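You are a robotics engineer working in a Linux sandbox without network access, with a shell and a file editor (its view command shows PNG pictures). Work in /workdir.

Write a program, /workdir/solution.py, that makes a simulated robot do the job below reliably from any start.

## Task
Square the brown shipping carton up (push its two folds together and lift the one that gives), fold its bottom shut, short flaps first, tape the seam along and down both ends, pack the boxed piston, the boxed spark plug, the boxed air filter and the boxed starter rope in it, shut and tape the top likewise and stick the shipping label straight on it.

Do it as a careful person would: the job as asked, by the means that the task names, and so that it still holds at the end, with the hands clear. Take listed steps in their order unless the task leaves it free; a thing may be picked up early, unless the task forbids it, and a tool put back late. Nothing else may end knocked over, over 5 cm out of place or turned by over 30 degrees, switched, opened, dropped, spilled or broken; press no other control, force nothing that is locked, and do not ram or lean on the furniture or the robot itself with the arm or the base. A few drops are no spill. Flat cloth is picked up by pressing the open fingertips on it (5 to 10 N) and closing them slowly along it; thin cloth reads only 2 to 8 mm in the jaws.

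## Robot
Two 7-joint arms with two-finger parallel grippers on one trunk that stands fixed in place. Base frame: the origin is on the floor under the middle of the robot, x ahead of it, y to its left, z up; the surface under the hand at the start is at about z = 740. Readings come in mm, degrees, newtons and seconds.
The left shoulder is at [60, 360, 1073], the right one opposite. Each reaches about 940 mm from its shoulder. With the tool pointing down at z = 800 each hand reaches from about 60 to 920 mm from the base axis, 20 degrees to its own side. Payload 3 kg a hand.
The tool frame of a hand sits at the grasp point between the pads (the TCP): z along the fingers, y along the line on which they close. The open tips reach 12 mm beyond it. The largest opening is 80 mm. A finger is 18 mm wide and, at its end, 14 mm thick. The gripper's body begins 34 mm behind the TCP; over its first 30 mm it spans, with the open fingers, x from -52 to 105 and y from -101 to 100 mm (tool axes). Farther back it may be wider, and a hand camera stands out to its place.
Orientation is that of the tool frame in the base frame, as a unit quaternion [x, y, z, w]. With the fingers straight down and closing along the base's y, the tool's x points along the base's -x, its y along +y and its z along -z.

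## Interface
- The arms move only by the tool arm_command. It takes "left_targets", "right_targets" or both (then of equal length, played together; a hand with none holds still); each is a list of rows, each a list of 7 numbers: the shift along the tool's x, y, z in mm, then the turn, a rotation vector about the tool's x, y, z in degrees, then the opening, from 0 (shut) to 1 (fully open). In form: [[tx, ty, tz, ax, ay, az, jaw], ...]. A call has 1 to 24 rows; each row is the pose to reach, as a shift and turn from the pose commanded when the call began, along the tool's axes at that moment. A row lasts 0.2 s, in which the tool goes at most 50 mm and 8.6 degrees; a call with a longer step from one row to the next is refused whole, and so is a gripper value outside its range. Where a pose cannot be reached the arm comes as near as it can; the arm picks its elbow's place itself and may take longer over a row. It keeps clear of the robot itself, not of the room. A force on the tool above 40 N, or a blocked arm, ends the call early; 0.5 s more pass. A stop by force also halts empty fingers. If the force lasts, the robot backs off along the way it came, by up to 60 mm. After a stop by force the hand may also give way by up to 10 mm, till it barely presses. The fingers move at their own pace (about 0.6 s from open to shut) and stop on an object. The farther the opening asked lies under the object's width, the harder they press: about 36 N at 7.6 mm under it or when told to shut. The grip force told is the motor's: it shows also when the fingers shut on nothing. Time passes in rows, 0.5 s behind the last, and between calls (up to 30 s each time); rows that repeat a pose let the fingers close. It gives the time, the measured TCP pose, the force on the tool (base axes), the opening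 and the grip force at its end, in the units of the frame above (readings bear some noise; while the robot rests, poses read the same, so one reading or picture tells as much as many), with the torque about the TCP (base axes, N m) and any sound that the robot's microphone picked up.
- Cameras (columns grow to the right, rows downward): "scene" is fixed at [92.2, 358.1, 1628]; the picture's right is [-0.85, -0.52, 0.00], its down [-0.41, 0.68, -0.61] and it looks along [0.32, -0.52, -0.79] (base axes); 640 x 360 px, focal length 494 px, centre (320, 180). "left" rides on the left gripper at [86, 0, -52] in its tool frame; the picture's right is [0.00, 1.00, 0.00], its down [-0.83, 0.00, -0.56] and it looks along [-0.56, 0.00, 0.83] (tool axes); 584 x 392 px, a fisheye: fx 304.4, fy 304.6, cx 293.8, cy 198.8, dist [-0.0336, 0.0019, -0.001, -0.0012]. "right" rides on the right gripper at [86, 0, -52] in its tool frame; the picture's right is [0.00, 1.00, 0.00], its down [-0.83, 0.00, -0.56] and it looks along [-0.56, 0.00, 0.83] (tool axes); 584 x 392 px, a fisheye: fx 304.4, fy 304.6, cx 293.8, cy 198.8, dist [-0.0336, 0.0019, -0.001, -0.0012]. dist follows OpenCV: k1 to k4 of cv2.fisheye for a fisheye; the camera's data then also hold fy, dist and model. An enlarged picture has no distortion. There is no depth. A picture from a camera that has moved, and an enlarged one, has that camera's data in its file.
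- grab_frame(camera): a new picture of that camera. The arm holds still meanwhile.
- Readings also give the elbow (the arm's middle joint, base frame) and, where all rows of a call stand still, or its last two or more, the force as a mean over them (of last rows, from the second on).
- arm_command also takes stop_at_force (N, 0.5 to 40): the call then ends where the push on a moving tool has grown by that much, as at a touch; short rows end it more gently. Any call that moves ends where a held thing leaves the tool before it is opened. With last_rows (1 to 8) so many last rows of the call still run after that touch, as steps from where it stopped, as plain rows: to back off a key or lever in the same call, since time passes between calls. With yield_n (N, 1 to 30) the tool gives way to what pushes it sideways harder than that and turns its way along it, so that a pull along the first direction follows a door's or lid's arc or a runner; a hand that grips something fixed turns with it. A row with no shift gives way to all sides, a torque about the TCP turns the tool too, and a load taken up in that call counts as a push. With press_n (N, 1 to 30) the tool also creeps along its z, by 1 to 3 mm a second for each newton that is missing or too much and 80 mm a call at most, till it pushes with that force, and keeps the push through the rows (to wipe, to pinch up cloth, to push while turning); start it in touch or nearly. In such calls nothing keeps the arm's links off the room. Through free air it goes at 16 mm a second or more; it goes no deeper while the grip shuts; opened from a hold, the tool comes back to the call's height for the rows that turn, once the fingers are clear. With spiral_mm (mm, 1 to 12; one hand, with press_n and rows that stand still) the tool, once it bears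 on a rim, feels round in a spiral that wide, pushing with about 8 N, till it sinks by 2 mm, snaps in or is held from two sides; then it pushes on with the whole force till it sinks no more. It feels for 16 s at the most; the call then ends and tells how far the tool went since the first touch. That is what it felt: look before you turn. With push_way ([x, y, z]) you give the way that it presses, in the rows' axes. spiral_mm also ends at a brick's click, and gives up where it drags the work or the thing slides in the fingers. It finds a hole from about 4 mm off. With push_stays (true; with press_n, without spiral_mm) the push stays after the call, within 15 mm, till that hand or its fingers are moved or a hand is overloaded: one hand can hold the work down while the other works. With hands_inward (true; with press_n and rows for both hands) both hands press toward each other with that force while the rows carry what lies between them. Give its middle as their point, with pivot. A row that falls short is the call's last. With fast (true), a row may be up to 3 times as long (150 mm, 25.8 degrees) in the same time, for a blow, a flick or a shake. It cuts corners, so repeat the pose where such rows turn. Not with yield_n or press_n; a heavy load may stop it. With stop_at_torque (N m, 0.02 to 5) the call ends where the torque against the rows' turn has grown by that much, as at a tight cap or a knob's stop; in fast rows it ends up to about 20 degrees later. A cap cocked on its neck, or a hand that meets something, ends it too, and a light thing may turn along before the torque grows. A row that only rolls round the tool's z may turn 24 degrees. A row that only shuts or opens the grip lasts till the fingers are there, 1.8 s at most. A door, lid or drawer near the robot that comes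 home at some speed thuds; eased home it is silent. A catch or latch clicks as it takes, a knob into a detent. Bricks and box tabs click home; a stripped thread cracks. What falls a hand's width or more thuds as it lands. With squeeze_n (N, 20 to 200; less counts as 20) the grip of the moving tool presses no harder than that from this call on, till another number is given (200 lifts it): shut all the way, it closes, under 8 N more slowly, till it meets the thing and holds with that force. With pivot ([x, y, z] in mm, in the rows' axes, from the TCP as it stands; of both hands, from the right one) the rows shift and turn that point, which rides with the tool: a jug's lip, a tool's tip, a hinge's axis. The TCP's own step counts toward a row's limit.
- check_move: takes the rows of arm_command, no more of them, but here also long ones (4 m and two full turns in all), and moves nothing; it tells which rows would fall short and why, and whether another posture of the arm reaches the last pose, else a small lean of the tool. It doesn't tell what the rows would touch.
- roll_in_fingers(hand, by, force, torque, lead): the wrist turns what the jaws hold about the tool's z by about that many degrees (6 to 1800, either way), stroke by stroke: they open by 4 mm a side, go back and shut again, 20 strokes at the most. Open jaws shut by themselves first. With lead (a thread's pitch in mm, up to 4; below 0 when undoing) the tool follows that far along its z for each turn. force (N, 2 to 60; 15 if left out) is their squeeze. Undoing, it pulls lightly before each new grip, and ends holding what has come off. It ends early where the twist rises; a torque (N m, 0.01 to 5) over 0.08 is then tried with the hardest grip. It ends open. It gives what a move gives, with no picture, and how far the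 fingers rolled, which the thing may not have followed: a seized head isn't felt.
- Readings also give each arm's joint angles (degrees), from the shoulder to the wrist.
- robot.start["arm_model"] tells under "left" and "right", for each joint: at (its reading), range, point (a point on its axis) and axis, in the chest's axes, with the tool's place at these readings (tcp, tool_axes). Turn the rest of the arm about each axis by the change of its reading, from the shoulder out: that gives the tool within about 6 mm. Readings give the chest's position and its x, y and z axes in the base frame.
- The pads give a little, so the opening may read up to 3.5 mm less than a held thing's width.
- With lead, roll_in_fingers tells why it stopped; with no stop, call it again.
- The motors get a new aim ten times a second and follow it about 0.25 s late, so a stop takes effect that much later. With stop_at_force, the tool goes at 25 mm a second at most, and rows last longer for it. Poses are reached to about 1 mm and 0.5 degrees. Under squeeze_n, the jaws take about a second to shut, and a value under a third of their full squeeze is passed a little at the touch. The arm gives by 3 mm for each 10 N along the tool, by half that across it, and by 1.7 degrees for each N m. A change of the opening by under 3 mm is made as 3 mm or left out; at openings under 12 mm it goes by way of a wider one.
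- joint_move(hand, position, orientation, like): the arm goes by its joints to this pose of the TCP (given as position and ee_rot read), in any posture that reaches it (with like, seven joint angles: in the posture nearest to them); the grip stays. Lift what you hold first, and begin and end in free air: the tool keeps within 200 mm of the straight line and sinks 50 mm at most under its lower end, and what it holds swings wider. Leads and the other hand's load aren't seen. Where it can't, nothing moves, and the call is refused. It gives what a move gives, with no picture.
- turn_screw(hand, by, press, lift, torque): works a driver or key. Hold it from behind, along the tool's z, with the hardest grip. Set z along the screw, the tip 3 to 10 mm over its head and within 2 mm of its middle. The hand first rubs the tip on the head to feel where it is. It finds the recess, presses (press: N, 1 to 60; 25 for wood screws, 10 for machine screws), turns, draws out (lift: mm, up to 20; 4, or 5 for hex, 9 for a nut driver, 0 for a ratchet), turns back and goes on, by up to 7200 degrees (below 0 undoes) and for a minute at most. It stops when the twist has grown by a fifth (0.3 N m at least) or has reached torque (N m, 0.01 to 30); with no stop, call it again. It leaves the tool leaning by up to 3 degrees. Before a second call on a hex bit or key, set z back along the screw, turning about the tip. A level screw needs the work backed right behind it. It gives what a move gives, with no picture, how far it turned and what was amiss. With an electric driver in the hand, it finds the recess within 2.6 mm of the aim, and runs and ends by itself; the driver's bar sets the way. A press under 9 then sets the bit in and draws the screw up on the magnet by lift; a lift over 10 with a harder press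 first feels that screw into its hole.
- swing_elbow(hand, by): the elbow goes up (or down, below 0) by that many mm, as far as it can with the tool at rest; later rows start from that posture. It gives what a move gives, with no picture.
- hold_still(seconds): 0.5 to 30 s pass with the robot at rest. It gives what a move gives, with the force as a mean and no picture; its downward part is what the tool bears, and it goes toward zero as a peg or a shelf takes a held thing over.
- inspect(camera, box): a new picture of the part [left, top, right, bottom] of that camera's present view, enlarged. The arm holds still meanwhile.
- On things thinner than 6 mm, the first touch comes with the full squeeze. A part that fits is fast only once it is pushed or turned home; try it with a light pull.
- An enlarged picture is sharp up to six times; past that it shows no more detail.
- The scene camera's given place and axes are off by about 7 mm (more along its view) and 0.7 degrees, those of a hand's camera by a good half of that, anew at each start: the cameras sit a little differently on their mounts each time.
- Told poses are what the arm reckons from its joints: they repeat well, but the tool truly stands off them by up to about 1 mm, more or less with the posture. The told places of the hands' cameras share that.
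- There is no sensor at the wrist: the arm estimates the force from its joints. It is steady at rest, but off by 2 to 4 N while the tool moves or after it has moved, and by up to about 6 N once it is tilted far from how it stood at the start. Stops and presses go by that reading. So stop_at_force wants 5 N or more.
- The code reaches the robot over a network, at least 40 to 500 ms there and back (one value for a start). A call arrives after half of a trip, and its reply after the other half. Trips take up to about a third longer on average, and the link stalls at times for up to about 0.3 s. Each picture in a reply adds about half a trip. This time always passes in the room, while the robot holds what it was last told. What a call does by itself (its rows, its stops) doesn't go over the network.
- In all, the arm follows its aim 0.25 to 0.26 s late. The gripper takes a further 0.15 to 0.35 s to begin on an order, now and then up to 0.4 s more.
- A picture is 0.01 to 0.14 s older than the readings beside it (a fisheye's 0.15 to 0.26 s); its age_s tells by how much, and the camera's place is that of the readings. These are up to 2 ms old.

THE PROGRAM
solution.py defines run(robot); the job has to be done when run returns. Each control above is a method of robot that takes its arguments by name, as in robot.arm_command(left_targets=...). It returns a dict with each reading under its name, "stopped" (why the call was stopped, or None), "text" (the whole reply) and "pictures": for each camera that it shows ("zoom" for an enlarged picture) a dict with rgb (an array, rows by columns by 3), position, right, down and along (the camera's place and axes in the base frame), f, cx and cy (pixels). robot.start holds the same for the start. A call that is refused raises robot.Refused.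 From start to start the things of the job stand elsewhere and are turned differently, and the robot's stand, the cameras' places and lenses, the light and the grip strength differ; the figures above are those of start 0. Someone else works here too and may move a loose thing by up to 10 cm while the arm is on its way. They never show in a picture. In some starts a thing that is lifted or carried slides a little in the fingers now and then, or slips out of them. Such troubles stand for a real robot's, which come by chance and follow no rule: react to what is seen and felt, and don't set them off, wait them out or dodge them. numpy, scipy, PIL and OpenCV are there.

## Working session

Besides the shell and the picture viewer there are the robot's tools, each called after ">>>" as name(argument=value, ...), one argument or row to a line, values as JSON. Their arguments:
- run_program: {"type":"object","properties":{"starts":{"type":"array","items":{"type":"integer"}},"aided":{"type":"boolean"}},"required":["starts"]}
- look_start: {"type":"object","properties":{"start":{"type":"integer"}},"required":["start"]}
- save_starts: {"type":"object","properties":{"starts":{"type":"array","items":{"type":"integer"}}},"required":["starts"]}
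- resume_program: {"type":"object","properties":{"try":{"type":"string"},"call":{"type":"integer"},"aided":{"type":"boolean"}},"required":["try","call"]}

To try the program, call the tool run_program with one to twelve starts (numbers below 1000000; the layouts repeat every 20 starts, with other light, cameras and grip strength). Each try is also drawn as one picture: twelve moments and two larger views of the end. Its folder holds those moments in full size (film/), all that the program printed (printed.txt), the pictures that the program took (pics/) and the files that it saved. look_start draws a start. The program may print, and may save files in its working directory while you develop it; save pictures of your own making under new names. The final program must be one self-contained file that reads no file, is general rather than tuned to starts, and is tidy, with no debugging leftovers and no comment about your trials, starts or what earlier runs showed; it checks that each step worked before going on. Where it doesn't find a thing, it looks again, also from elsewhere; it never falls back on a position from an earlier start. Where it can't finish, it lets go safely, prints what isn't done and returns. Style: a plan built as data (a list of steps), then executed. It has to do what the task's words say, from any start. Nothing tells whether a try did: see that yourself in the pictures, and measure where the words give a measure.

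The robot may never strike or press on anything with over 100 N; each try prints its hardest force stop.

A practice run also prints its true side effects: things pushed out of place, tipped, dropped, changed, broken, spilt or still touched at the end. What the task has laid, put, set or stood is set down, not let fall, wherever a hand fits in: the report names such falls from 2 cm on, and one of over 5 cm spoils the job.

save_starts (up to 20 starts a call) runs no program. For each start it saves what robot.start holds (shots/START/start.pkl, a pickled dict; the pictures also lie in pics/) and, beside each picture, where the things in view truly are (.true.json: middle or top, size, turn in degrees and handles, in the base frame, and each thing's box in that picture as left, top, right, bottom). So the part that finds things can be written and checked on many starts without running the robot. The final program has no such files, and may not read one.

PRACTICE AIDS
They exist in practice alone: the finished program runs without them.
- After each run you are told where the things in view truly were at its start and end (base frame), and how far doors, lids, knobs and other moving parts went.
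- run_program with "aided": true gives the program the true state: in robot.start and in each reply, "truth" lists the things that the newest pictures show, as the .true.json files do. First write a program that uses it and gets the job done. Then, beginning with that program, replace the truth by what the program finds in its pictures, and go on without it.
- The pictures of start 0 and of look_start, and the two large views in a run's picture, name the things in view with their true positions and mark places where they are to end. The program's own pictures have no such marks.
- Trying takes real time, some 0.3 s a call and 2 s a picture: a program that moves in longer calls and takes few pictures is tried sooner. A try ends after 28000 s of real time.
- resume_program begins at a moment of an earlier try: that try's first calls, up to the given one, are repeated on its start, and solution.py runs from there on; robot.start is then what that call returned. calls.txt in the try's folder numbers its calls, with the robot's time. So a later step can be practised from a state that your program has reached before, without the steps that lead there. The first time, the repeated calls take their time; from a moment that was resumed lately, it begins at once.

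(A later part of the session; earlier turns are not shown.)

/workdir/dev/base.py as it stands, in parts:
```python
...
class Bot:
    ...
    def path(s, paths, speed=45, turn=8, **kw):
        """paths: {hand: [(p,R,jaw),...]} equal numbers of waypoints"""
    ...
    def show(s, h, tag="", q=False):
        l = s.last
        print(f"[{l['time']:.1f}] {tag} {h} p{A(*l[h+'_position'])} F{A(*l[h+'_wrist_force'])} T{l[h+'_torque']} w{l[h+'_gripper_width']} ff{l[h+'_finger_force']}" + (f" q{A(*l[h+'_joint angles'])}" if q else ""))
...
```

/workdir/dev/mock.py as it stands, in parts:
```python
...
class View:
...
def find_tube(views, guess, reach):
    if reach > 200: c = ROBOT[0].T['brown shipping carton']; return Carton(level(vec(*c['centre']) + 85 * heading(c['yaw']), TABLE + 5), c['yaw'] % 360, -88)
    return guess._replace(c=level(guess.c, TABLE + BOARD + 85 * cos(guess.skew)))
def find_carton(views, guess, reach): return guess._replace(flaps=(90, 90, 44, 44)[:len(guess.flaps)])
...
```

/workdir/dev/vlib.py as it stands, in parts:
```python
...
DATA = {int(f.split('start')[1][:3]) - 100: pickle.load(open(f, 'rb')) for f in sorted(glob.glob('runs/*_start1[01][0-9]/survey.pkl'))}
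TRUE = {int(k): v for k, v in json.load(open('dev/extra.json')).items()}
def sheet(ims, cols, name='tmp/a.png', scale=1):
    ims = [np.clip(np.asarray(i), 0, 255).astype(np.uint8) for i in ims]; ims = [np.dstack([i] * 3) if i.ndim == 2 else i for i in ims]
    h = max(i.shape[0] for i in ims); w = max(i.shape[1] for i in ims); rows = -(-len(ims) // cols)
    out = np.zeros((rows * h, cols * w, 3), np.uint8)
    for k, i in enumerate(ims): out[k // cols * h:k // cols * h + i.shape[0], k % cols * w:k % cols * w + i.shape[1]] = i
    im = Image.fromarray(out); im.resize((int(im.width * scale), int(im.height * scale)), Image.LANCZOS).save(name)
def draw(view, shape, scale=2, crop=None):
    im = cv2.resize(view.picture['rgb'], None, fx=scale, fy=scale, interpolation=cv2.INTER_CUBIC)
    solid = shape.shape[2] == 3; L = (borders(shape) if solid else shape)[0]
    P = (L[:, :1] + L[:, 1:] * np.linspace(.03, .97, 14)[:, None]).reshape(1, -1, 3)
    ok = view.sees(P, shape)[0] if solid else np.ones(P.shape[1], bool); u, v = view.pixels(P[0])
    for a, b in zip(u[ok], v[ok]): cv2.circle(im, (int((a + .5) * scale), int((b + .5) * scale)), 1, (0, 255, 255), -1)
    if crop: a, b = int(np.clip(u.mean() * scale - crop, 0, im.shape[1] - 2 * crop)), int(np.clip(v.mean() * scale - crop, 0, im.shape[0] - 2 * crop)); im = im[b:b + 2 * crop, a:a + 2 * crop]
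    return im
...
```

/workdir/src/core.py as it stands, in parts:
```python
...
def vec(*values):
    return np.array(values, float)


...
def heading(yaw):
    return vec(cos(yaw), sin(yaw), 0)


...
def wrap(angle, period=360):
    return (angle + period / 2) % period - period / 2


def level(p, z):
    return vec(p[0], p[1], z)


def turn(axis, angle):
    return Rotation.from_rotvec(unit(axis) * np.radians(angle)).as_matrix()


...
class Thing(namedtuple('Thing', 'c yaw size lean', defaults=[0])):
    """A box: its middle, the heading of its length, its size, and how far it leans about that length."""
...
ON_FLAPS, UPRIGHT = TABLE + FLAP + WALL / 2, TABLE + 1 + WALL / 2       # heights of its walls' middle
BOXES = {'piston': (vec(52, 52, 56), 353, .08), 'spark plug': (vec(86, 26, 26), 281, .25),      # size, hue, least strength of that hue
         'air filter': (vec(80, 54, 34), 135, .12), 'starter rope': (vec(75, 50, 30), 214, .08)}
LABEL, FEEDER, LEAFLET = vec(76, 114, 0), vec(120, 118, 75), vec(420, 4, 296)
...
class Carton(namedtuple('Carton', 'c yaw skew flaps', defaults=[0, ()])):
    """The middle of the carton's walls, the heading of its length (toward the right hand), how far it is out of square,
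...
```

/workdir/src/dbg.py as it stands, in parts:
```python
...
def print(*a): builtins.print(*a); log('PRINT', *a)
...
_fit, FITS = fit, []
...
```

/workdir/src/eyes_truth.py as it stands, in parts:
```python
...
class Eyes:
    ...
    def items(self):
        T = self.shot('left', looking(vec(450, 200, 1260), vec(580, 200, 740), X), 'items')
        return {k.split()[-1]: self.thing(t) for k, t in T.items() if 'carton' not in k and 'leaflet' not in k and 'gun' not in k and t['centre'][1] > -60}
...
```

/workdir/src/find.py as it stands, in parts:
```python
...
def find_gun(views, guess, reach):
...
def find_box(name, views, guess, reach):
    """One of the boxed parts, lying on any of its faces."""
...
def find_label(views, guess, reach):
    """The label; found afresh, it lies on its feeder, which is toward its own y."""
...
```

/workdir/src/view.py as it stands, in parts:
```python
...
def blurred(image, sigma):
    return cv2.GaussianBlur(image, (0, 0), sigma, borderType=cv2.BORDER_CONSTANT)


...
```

View /workdir/runs/057_start3/film.png

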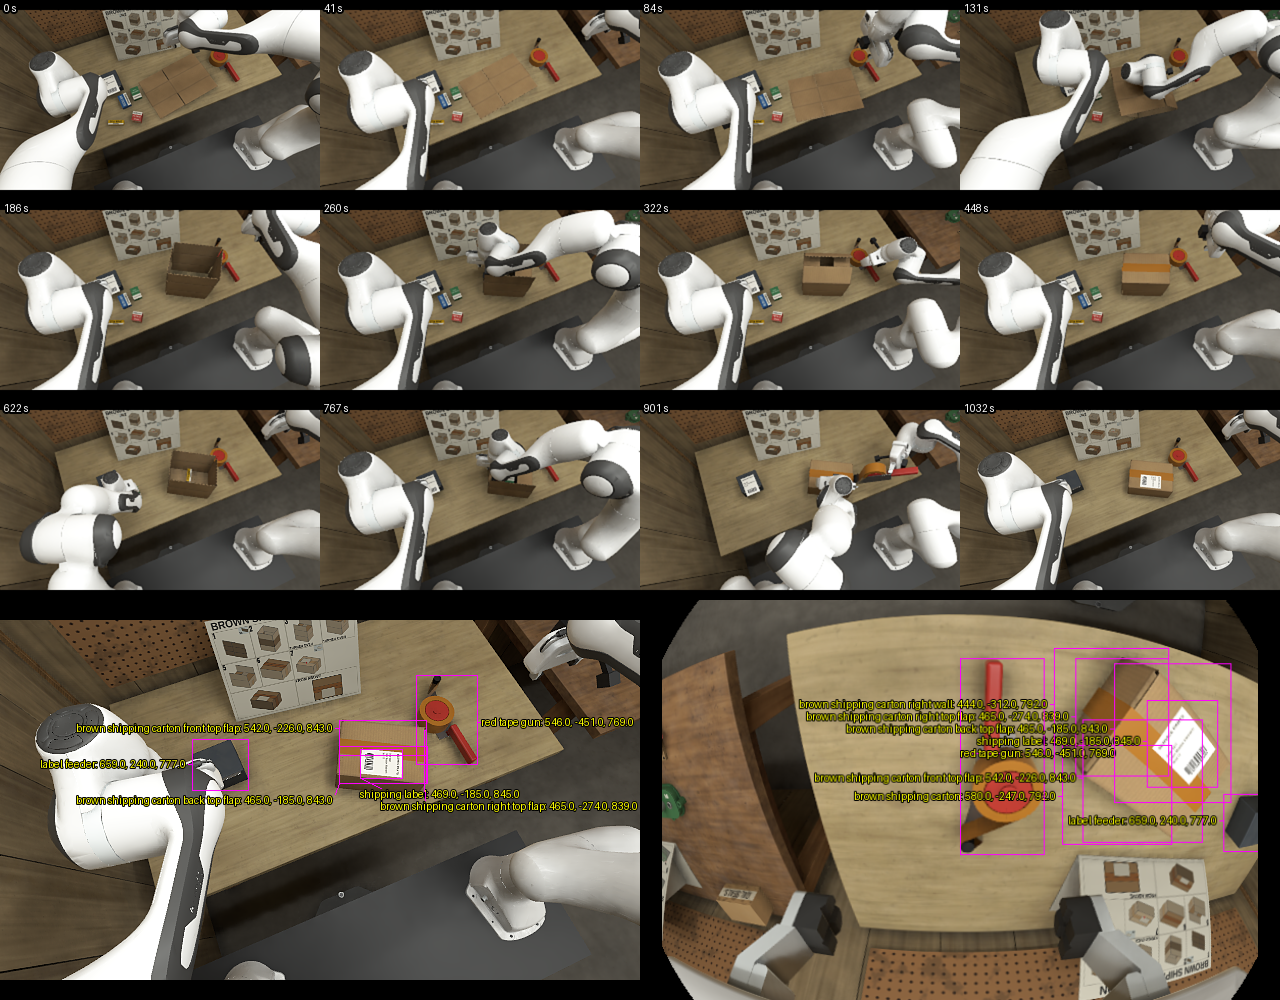

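```bash
cd /workdir && sed -n '/^== 3/,/^== 5/p' runs/057_start3/log.txt | cut -c1-150; cat > tmp/show.py <<'EOF'
"""usage: tmp/show.py run cols scale names...: montage of saved views"""
import sys, glob, pickle, os
exec(open('/workdir/dev/vlib.py').read())
d = glob.glob(f'runs/{sys.argv[1]}*')[0]
ims = [pickle.load(open(f'{d}/{n}.pkl' if os.path.exists(f'{d}/{n}.pkl') else f'{d}/w_{n}.pkl', 'rb'))['pic']['rgb'] for n in sys.argv[4:]]
sheet(ims, int(sys.argv[2]), scale=float(sys.argv[3]))
EOF
python3 tmp/show.py 057 3 0.9 v12 v13 v14 v20 v23 v26 v19 v33 v40
```

```text
== 3 fold the first short bottom flap [189s] #82 real 165
   jm right [-24. -29.  25. 136.  13.  71.  22.]
  . #84 ready+23 | r z1130 d[-0.3  0.7 -0.2] F[1.  2.5 0.8] w0.0
  . #85 tip_flap+4 | r z1045 d[-0.8  0.  -0.7] F[1.3 1.4 3.6] w0.0
  . #86 tip_flap+6 | r z1026 d[ 0.6 -0.3  0.4] F[1.9 0.2 1.6] w0.0
  . #87 tip_flap+7 | r z1021 d[0. 0. 0.] F[1.9 1.  1.6] w0.0
  . #88 tip_flap+9 | r z1012 d[-0.5 -0.5  1.5] F[ 0.1 -3.8  7.1] w0.0
  . #89 tip_flap+10 | r z965 d[ 1.6 -1.6 11.6] F[-5.7 -6.7 29.8] w0.0
  . #90 tip_flap+11 | r z1048 d[-0.5  0.4 -0.2] F[0.8 1.  1. ] w0.0
  . #91 crease_flap+3 | r z981 d[-1.   0.4 -0.1] F[1.2 2.  2. ] w56.2
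   STOP #92 stopped in row 10 (right hand): the force on the tool passed its limit at 45 N (the readings are from after the stop); the commanded pose 
  . #92 crease_flap+4 | r z965 d[0. 0. 0.] F[3.  1.3 6.5] w56.2
   @ ['fold', 'crease_flap', 'go', 'move', 'move']
PRINT Trying to fold the first short bottom flap: stopped in row 10 (right hand): the force on the tool passed its limit at 45 N (the readings are fro
  . #93 let_go+11 | r z974 d[-0.2  0.  -1.2] F[ 0.9  0.5 -0.1] w75.8
  . #94 let_go+12 | r z998 d[-0.4  0.  -1.8] F[0.3 2.5 0.3] w76.2
   v13 carton .32,.89/.47,.97 [ 520.1 -169.6] 240.0 err [ 4.1 -1.6] -1.0 skew -2 [34.] |  -119 90 lw=87 rb=35 0s
   @ ['check_folded', 'require']
PRINT Trying to fold the first short bottom flap: the flap stands at 34 degrees.
  . #100 crease_flap+3 | r z980 d[-0.  -0.2 -1.4] F[1.6 0.1 3.1] w55.9
  . #101 crease_flap+4 | r z901 d[-0.4  0.5  0.3] F[0.  0.9 4.4] w56.2
   STOP #102 stopped in row 7 (right hand): the held thing left the tool; the commanded pose is now the measured one
  . #103 crease_flap+5 | r z894 d[-0.1  0.3 -0.4] F[-0.4  0.8  1.1] w22.9
  . #103 crease_flap+5 | r z894 d[-0.1  0.3 -0.4] F[-0.4  0.8  1.1] w22.9
  . #104 crease_flap+6 | r z939 d[-0.6  0.3 -0.2] F[ 0.6  1.6 -0.9] w55.9
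  . #105 crease_flap+7 | r z1049 d[-0.6  0.1 -0.2] F[-0.4  0.3  1.3] w55.9
   v14 carton .30,.94/.45,1.00 [ 511.4 -169.6] 243.3 err [ 1.4 -1.1] 1.3 skew -2 [113.] |  -118 90 lw=88 rb=108 rw=88 1s
== 4 fold the second short bottom flap [239s] #109 real 202
  . #110 ready+23 | r z1130 d[ 0.1 -0.2 -0.1] F[1.9 0.5 3.4] w0.0
  . #111 tip_flap+4 | r z1045 d[ 0.3 -0.1 -0.1] F[-0.3  1.6  3. ] w0.0
  . #112 tip_flap+6 | r z1025 d[-0.  -0.  -0.1] F[0.9 0.5 3.5] w0.0
  . #113 tip_flap+7 | r z1022 d[0. 0. 0.] F[0.3 0.4 3.8] w0.0
  . #114 tip_flap+9 | r z1013 d[-0.   0.1  2.2] F[3.2 5.5 5.3] w0.0
  . #115 tip_flap+10 | r z955 d[-0.8 -1.1  1.2] F[-0.7  2.8  6.2] w0.0
  . #116 tip_flap+11 | r z1048 d[-0.9 -0.6 -0.3] F[0.9 1.  2.7] w0.0
  . #117 crease_flap+3 | r z981 d[-0.1 -1.1 -0.3] F[0.  1.  1.7] w56.6
  . #118 crease_flap+4 | r z901 d[-0.5 -1.7  0.5] F[-1.3 -1.5  5.3] w56.6
  . #119 crease_flap+5 | r z894 d[-0.5 -1.  -0.1] F[ 0.4 -1.4  1.5] w21.5
  . #120 crease_flap+6 | r z939 d[-0.8 -0.6 -0.5] F[ 0.4  1.5 -1.8] w55.5
  . #121 crease_flap+7 | r z1050 d[ 0.1 -0.8  0.4] F[-0.1  0.2  0.4] w55.5
   v15 carton .34,.93/.46,1.00 [ 520.4 -173. ] 246.2 err [ 2.4 -1. ] 0.2 skew -3 [ 98. 104.] |  -114 90 lb=91 lw=88 rb=88 rw=88 1s
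== 5 fold the first long bottom flap [270s] #125 real 227
```

View /workdir/tmp/a.png

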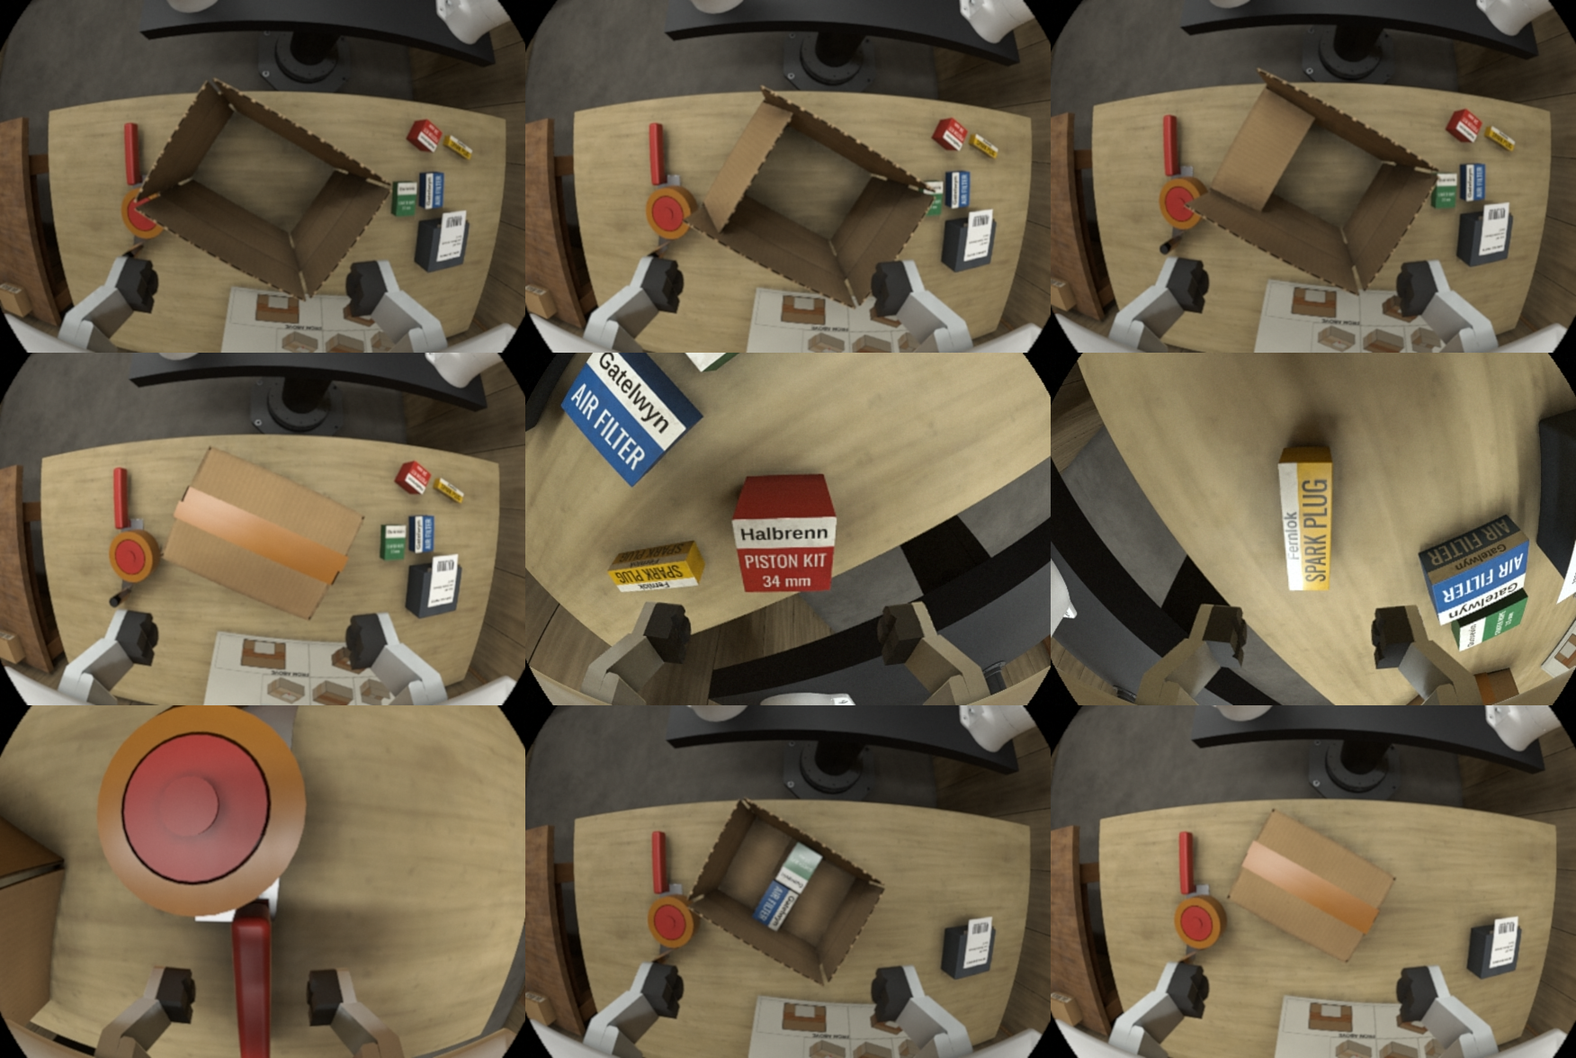

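```bash
cd /workdir && cat > dev/w1.py <<'EOF'
exec(open('dev/vlib.py').read())
def load(run, n):
    d = pickle.load(open(glob.glob(f'runs/{run}*/v{n:02d}.pkl')[0], 'rb')); d['view'] = View(d['pic'], d['mount'], d['pose'][2]); d['carton'] = d['carton'] and Carton(*d['carton']); return d
def true_carton(T):
    g = lambda n, k='centre': vec(*T['brown shipping carton' + n][k]) if 'brown shipping carton' + n in T else None
    pairs = [(g(' left wall'), g(' right wall')), (g(''), g(' back wall'))]
    cs = [(a + b) / 2 for a, b in pairs if a is not None and b is not None]
    t = T.get('brown shipping carton')
    return (np.mean(cs, 0), t['yaw']) if cs and t else None
if __name__ == '__main__':
    ims = []
    for n, z in ((12, ON_FLAPS), (33, UPRIGHT), (34, UPRIGHT), (16, ON_FLAPS)):
        d = load('057', n); c = find_carton([d['view']], d['carton']._replace(c=level(d['carton'].c, z)), 30); f, shape = max(FITS, key=lambda x: x[0].score); print(c, f[:3]); FITS.clear()
        ims.append(draw(d['view'], shape, 2.4, 380))
    sheet(ims, 2)
EOF
python3 dev/w1.py
```

```text
Carton(c=array([ 503.3, -199. ,  876. ]), yaw=np.float64(242.27073915038304), skew=np.float64(-4.475575218487337), flaps=()) (np.float32(0.96953446), np.float32(0.47606277), np.float32(0.98694336))
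Carton(c=array([ 506. , -203.2,  792. ]), yaw=np.float64(242.121734752351), skew=np.float64(-0.8109318130954891), flaps=()) (np.float32(0.82637197), np.float32(0.36806756), np.float32(0.9166088))
Carton(c=array([ 503.4, -205.5,  792. ]), yaw=np.float64(241.51517479635666), skew=np.float64(-0.9682398570524138), flaps=(np.float64(100.78664551680187),)) (np.float32(0.87268734), np.float32(0.3987588), np.float32(0.94785714))
Carton(c=array([ 519.3, -171.1,  876. ]), yaw=np.float64(245.42924959358163), skew=np.float64(-2.696954730095523), flaps=(np.float64(99.14484651259816), np.float64(111.42531075309854), np.float64(41.113077821872864))) (np.float32(0.90040183), np.float32(0.4007685), np.float32(0.9992667))
```

View /workdir/tmp/a.png

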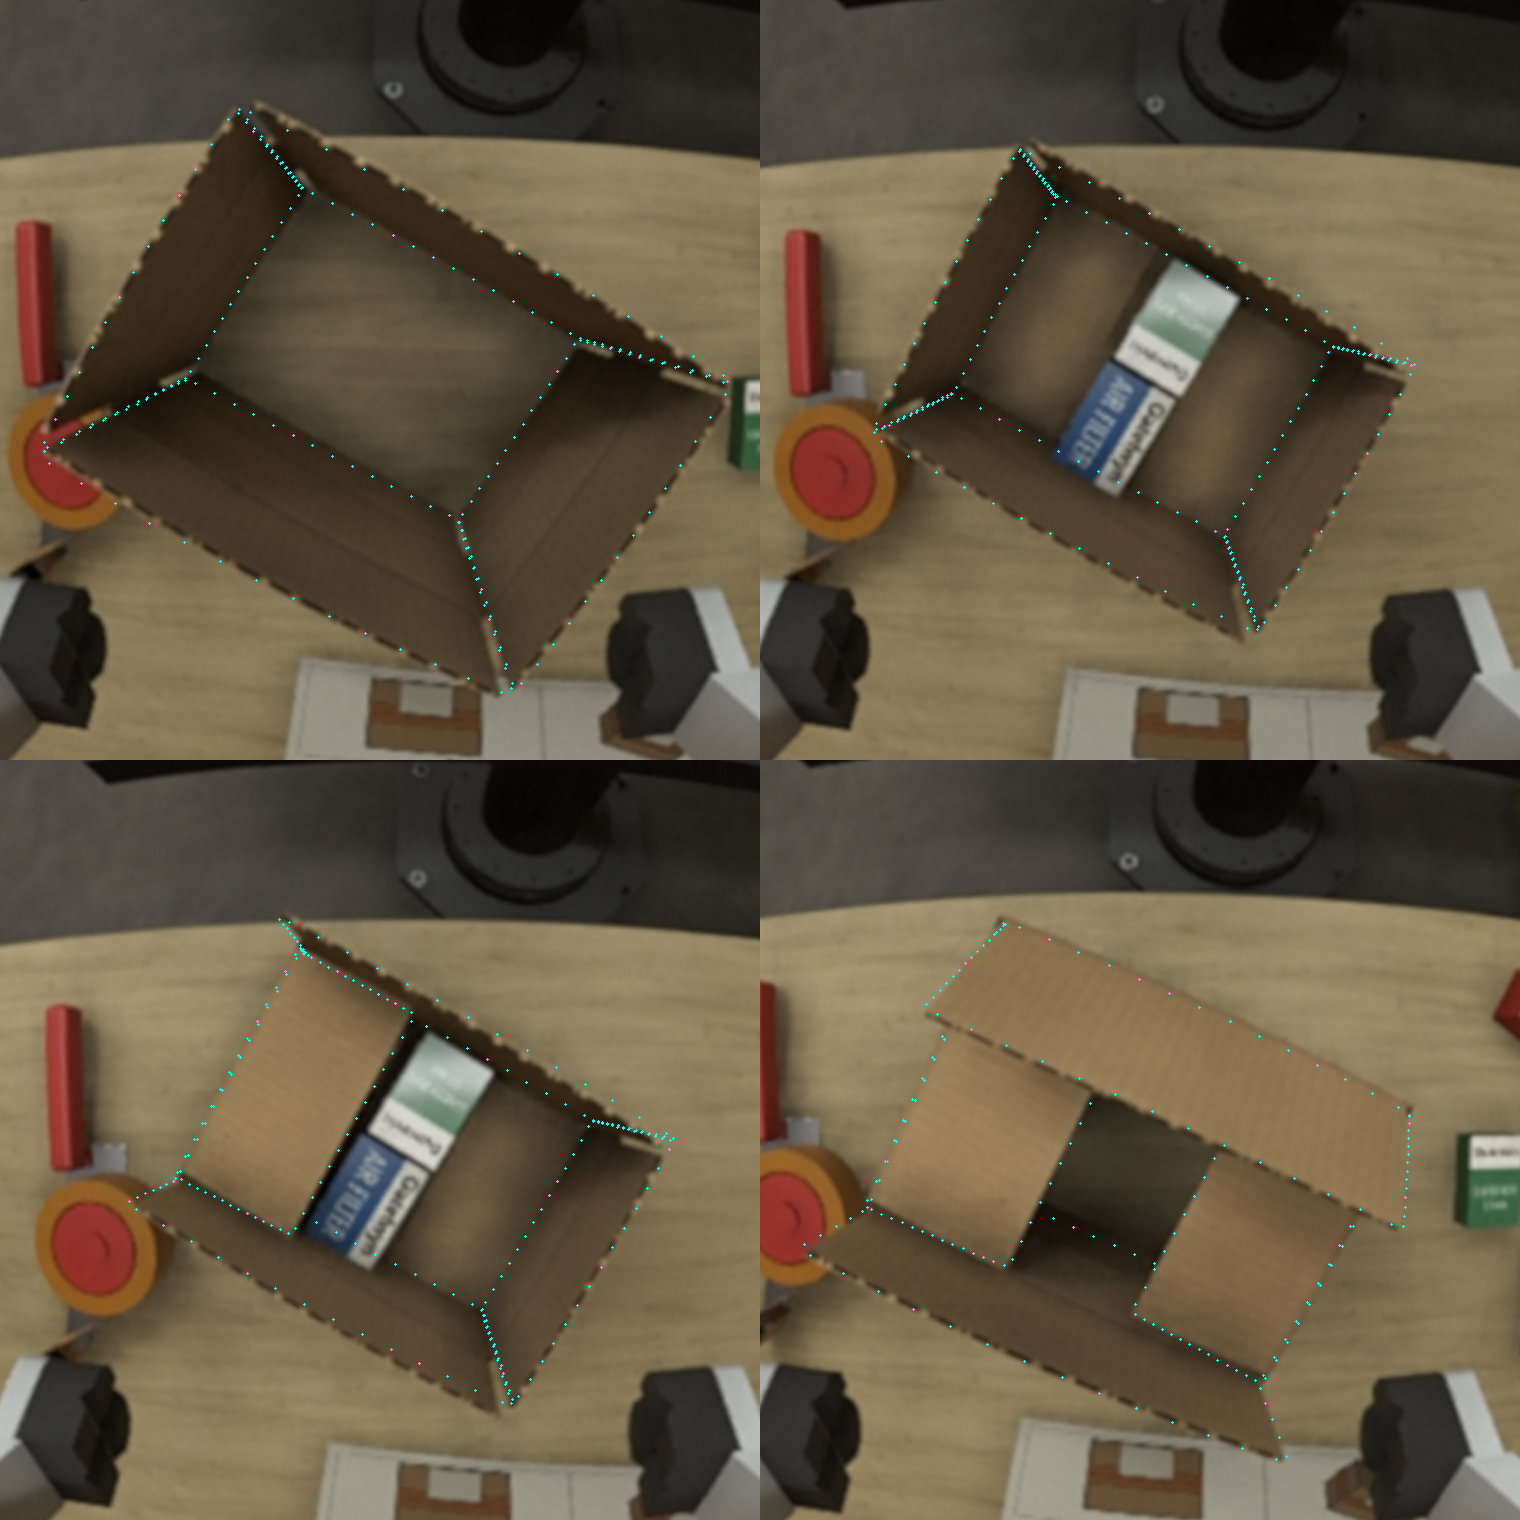

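```bash
cd /workdir && cat > dev/w2.py <<'EOF'
__name__ = 'x'; exec(open('dev/w1.py').read())
cases = [(12,ON_FLAPS,0),(13,ON_FLAPS,0),(14,ON_FLAPS,0),(15,ON_FLAPS,0),(16,ON_FLAPS,0),(17,ON_FLAPS,0),(20,ON_FLAPS,1),(21,UPRIGHT,0),(24,UPRIGHT,0),(30,UPRIGHT,0),(33,UPRIGHT,0),(34,UPRIGHT,0),(35,UPRIGHT,0),(36,UPRIGHT,0),(42,UPRIGHT,1),(43,UPRIGHT,1)]
D = [(load('057', n), z, s) for n, z, s in cases]
for sig in map(float, sys.argv[1:]):
    E = []; t0 = time.time()
    for d, z, shut in D:
        v = d['view']; v.raw = getattr(v, 'raw', v.edges); v.edges = v.raw if sig <= .8 else blurred(v.raw, np.sqrt(sig**2 - .64))
        c = (find_shut_carton if shut else find_carton)([v], d['carton']._replace(c=level(d['carton'].c, z)), 30); f = max(FITS, key=lambda x: x[0].score)[0]; FITS.clear()
        t = true_carton(d['T']); E.append([*(f.values[:2] - t[0][:2]), wrap(f.values[2] - t[1], 90), f.values[3], f.edges * 10])
    E = np.array(E); print(sig, f'{time.time()-t0:.0f}s mean', E.mean(0), 'sd', E.std(0)); print('  yaw', E[:, 2]); print('  skew', E[:, 3])
EOF
export OMP_NUM_THREADS=1 OPENBLAS_NUM_THREADS=1; (python3 dev/w2.py .8 1.5 > tmp/o1 2>&1 & python3 dev/w2.py 2.2 3 > tmp/o2 2>&1; wait); cat tmp/o1 tmp/o2
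```

```text
0.8 10s mean [ 2.2 -0.7  0.4 -1.1  4. ] sd [1.5 1.  1.2 2.1 0.5]
  yaw [ 1.3 -1.   1.3  0.2 -0.6 -0.3 -1.1  0.1  0.1 -0.1  3.1  2.5 -0.7 -0.3  1.4  0.1]
  skew [-4.5 -2.5 -2.4 -2.8 -2.7 -3.5  0.7 -1.5 -1.4 -1.4 -0.8 -1.   4.5  0.7  0.5  0.5]
1.5 10s mean [ 2.3 -0.9  0.1 -1.   3.6] sd [1.3 0.8 0.7 1.8 0.5]
  yaw [ 1.  -0.8  1.2 -0.  -0.2 -0.2 -0.9 -0.1 -0.1 -0.2  2.   0.5 -0.3 -0.1 -0.1 -0.2]
  skew [-4.1 -2.3 -2.8 -2.4 -2.7 -3.4 -0.8 -0.8 -0.4 -0.9 -0.1  0.6  3.3  0.6  0.4  0.2]
2.2 10s mean [ 2.  -0.8  0.1 -0.9  3.3] sd [1.2 0.6 0.6 1.9 0.4]
  yaw [ 0.7 -0.2  0.7 -0.1  0.2  0.1 -0.4 -0.1 -0.1 -0.4  1.6  1.  -0.4 -0.5  0.1 -0.2]
  skew [-4.7 -2.6 -2.4 -2.2 -2.8 -3.2 -1.  -0.6 -0.3 -0.5  0.3  0.5  3.1  0.8  0.5  0.4]
3.0 10s mean [ 1.8 -0.6  0.1 -0.9  2.9] sd [1.  0.5 0.4 2.1 0.4]
  yaw [-0.3  0.1  0.4 -0.1 -0.2  0.3  0.1 -0.2 -0.  -0.2  1.1  0.5 -0.1 -0.4  0.   0. ]
  skew [-5.9 -2.8 -2.5 -2.4 -2.2 -3.1 -1.7  0.8  0.  -0.2  0.5  1.2  2.2  0.9  0.4  0.8]
```

```bash
cd /workdir && cat > dev/w3.py <<'EOF'
exec(open('dev/vlib.py').read())
M=pickle.load(open('tmp/mounts.pkl','rb'))
for sig in map(float, sys.argv[1:]):
  E={}
  for n in range(20):
    T=TRUE[n]; V={k:View(DATA[n][k][0],M[n,k[0]]) for k in ('rw','rn','lw','ln')}
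    for v in V.values():
        if sig>.8: v.edges=blurred(v.edges,np.sqrt(sig**2-.64))
    def rec(name,c,yaw,per):
        f=max(FITS,key=lambda x:x[0].score)[0]; FITS.clear(); E.setdefault(name,[]).append([*(f.values[:2]-c[:2]),wrap(f.values[2]-yaw,per),f.edges*10])
    c=T['brown shipping carton']; cc=vec(*c["centre"])+85*heading(c["yaw"]); find_tube([V['rw']],Carton(cc+[9,-7,0],c['yaw']+3),30); rec('flat',cc,c['yaw'],360)
    g=T['red tape gun']; cc=vec(*g["centre"])+turn(Z,2)@vec(-37.1,-16.9,0); find_gun([V['rn']],Thing(cc+[5,5,0],0,vec(0,0,0)),30); rec('gun',cc,2,360)
    t=T['shipping label']; find_label([V['lw']],Thing(vec(*t['centre'])+[6,5,0],t['yaw']+3,LABEL),30); rec('label',vec(*t['centre']),t['yaw'],180)
    for nm in BOXES:
        t=T['boxed '+nm]; find_box(nm,[V['lw']],Thing(vec(*t['centre'])+[6,-5,0],t['yaw']+3,vec(*t['size'])),30); rec(nm,vec(*t['centre']),t['yaw'],90)
  for k,e in E.items(): e=np.array(e); print(sig,f'{k:13s}','mean',e.mean(0),'sd',e.std(0),'max',abs(e[:,:3]).max(0),'min',e[:,3].min().round(1))
EOF
export OMP_NUM_THREADS=1 OPENBLAS_NUM_THREADS=1; (python3 dev/w3.py .8 1.5 > tmp/o1 2>&1 & python3 dev/w3.py 2 2.6 > tmp/o2 2>&1; wait); cat tmp/o1 tmp/o2 | sort -k2,3 -s
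```

```text
0.8 air filter    mean [-0.  -0.8 -0.1  5.8] sd [1.4 1.7 1.2 0.4] max [3.7 3.5 2.8] min 5.1
1.5 air filter    mean [-0.  -0.7  0.   5. ] sd [1.3 1.8 0.9 0.3] max [3.5 3.3 2.1] min 4.5
2.0 air filter    mean [-0.  -0.7  0.1  4.4] sd [1.3 1.8 0.9 0.2] max [3.4 3.3 1.8] min 4.0
2.6 air filter    mean [-0.1 -0.6  0.1  3.7] sd [1.3 1.9 0.9 0.2] max [3.3 3.4 2.1] min 3.4
0.8 flat          mean [ 1.1 -0.1  0.2  3.4] sd [1.3 1.3 0.3 0.2] max [3.1 2.1 0.7] min 3.0
1.5 flat          mean [-0.3 -0.4  0.   3.2] sd [0.9 1.3 0.3 0.2] max [2.3 3.7 0.7] min 2.7
2.0 flat          mean [-0.4 -0.4  0.   3. ] sd [1.  1.3 0.3 0.2] max [2.1 3.5 0.6] min 2.6
2.6 flat          mean [-0.4 -0.4  0.   2.7] sd [1.  1.3 0.3 0.2] max [2.2 4.  0.7] min 2.3
0.8 gun           mean [-0.8 -1.2 -0.5  7.3] sd [1.4 1.2 0.2 0.1] max [3.2 4.5 0.9] min 7.1
1.5 gun           mean [-0.8 -1.3 -0.5  7. ] sd [1.4 1.2 0.2 0.2] max [3.3 4.4 0.9] min 6.7
2.0 gun           mean [-0.8 -1.3 -0.5  6.6] sd [1.5 1.3 0.2 0.2] max [3.3 4.4 0.9] min 6.2
2.6 gun           mean [-0.8 -1.3 -0.5  6. ] sd [1.5 1.3 0.2 0.2] max [3.3 4.4 0.9] min 5.6
0.8 label         mean [-1.1 -0.7  0.3  7.4] sd [2.8 2.  0.6 0.2] max [7.6 5.  1.5] min 7.0
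1.5 label         mean [-1.6 -0.7  0.4  6.5] sd [2.6 2.  0.6 0.2] max [7.8 5.2 1.5] min 6.2
2.0 label         mean [-2.1 -0.7  0.4  5.8] sd [2.5 2.4 0.5 0.2] max [9.  5.5 1.1] min 5.3
2.6 label         mean [-2.5 -0.8  0.4  5. ] sd [2.5 2.5 0.7 0.2] max [9.1 6.3 1.9] min 4.6
0.8 piston        mean [ 0.2 -0.4 -0.7  5.7] sd [1.5 1.3 1.2 0.4] max [3.7 3.9 2.4] min 4.9
1.5 piston        mean [ 0.2 -0.4 -0.7  4.9] sd [1.5 1.2 1.2 0.4] max [3.7 3.8 2.4] min 4.2
2.0 piston        mean [ 0.2 -0.4 -0.6  4.2] sd [1.5 1.2 1.2 0.3] max [3.5 4.  2.7] min 3.5
2.6 piston        mean [ 0.2 -0.4 -0.6  3.5] sd [1.5 1.2 1.3 0.3] max [3.2 3.7 2.7] min 2.8
0.8 spark plug    mean [-0.8 -0.3 -0.1  4.1] sd [1.9 1.3 0.9 0.4] max [4.9 2.9 2.1] min 3.5
1.5 spark plug    mean [-0.8 -0.3 -0.1  3.3] sd [1.9 1.3 0.9 0.3] max [5.  2.8 1.4] min 2.9
2.0 spark plug    mean [-0.9 -0.3 -0.   2.8] sd [1.9 1.3 0.8 0.2] max [5.1 2.9 1.4] min 2.4
2.6 spark plug    mean [-0.9 -0.2 -0.1  2.3] sd [1.9 1.3 0.7 0.2] max [5.2 2.9 1.5] min 2.0
0.8 starter rope  mean [ 0.2 -0.5  0.1  5.4] sd [2.2 1.5 1.  0.4] max [6.3 3.1 2.3] min 4.8
1.5 starter rope  mean [ 0.3 -0.7  0.3  4.6] sd [2.  1.4 0.9 0.4] max [5.9 2.9 2.4] min 4.1
2.0 starter rope  mean [ 0.3 -0.7  0.4  4. ] sd [2.1 1.3 1.6 0.3] max [6.1 2.7 6.3] min 3.6
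2.6 starter rope  mean [ 0.5 -0.8  0.6  3.4] sd [2.1 1.4 1.6 0.3] max [5.8 2.9 6.4] min 3.0
```

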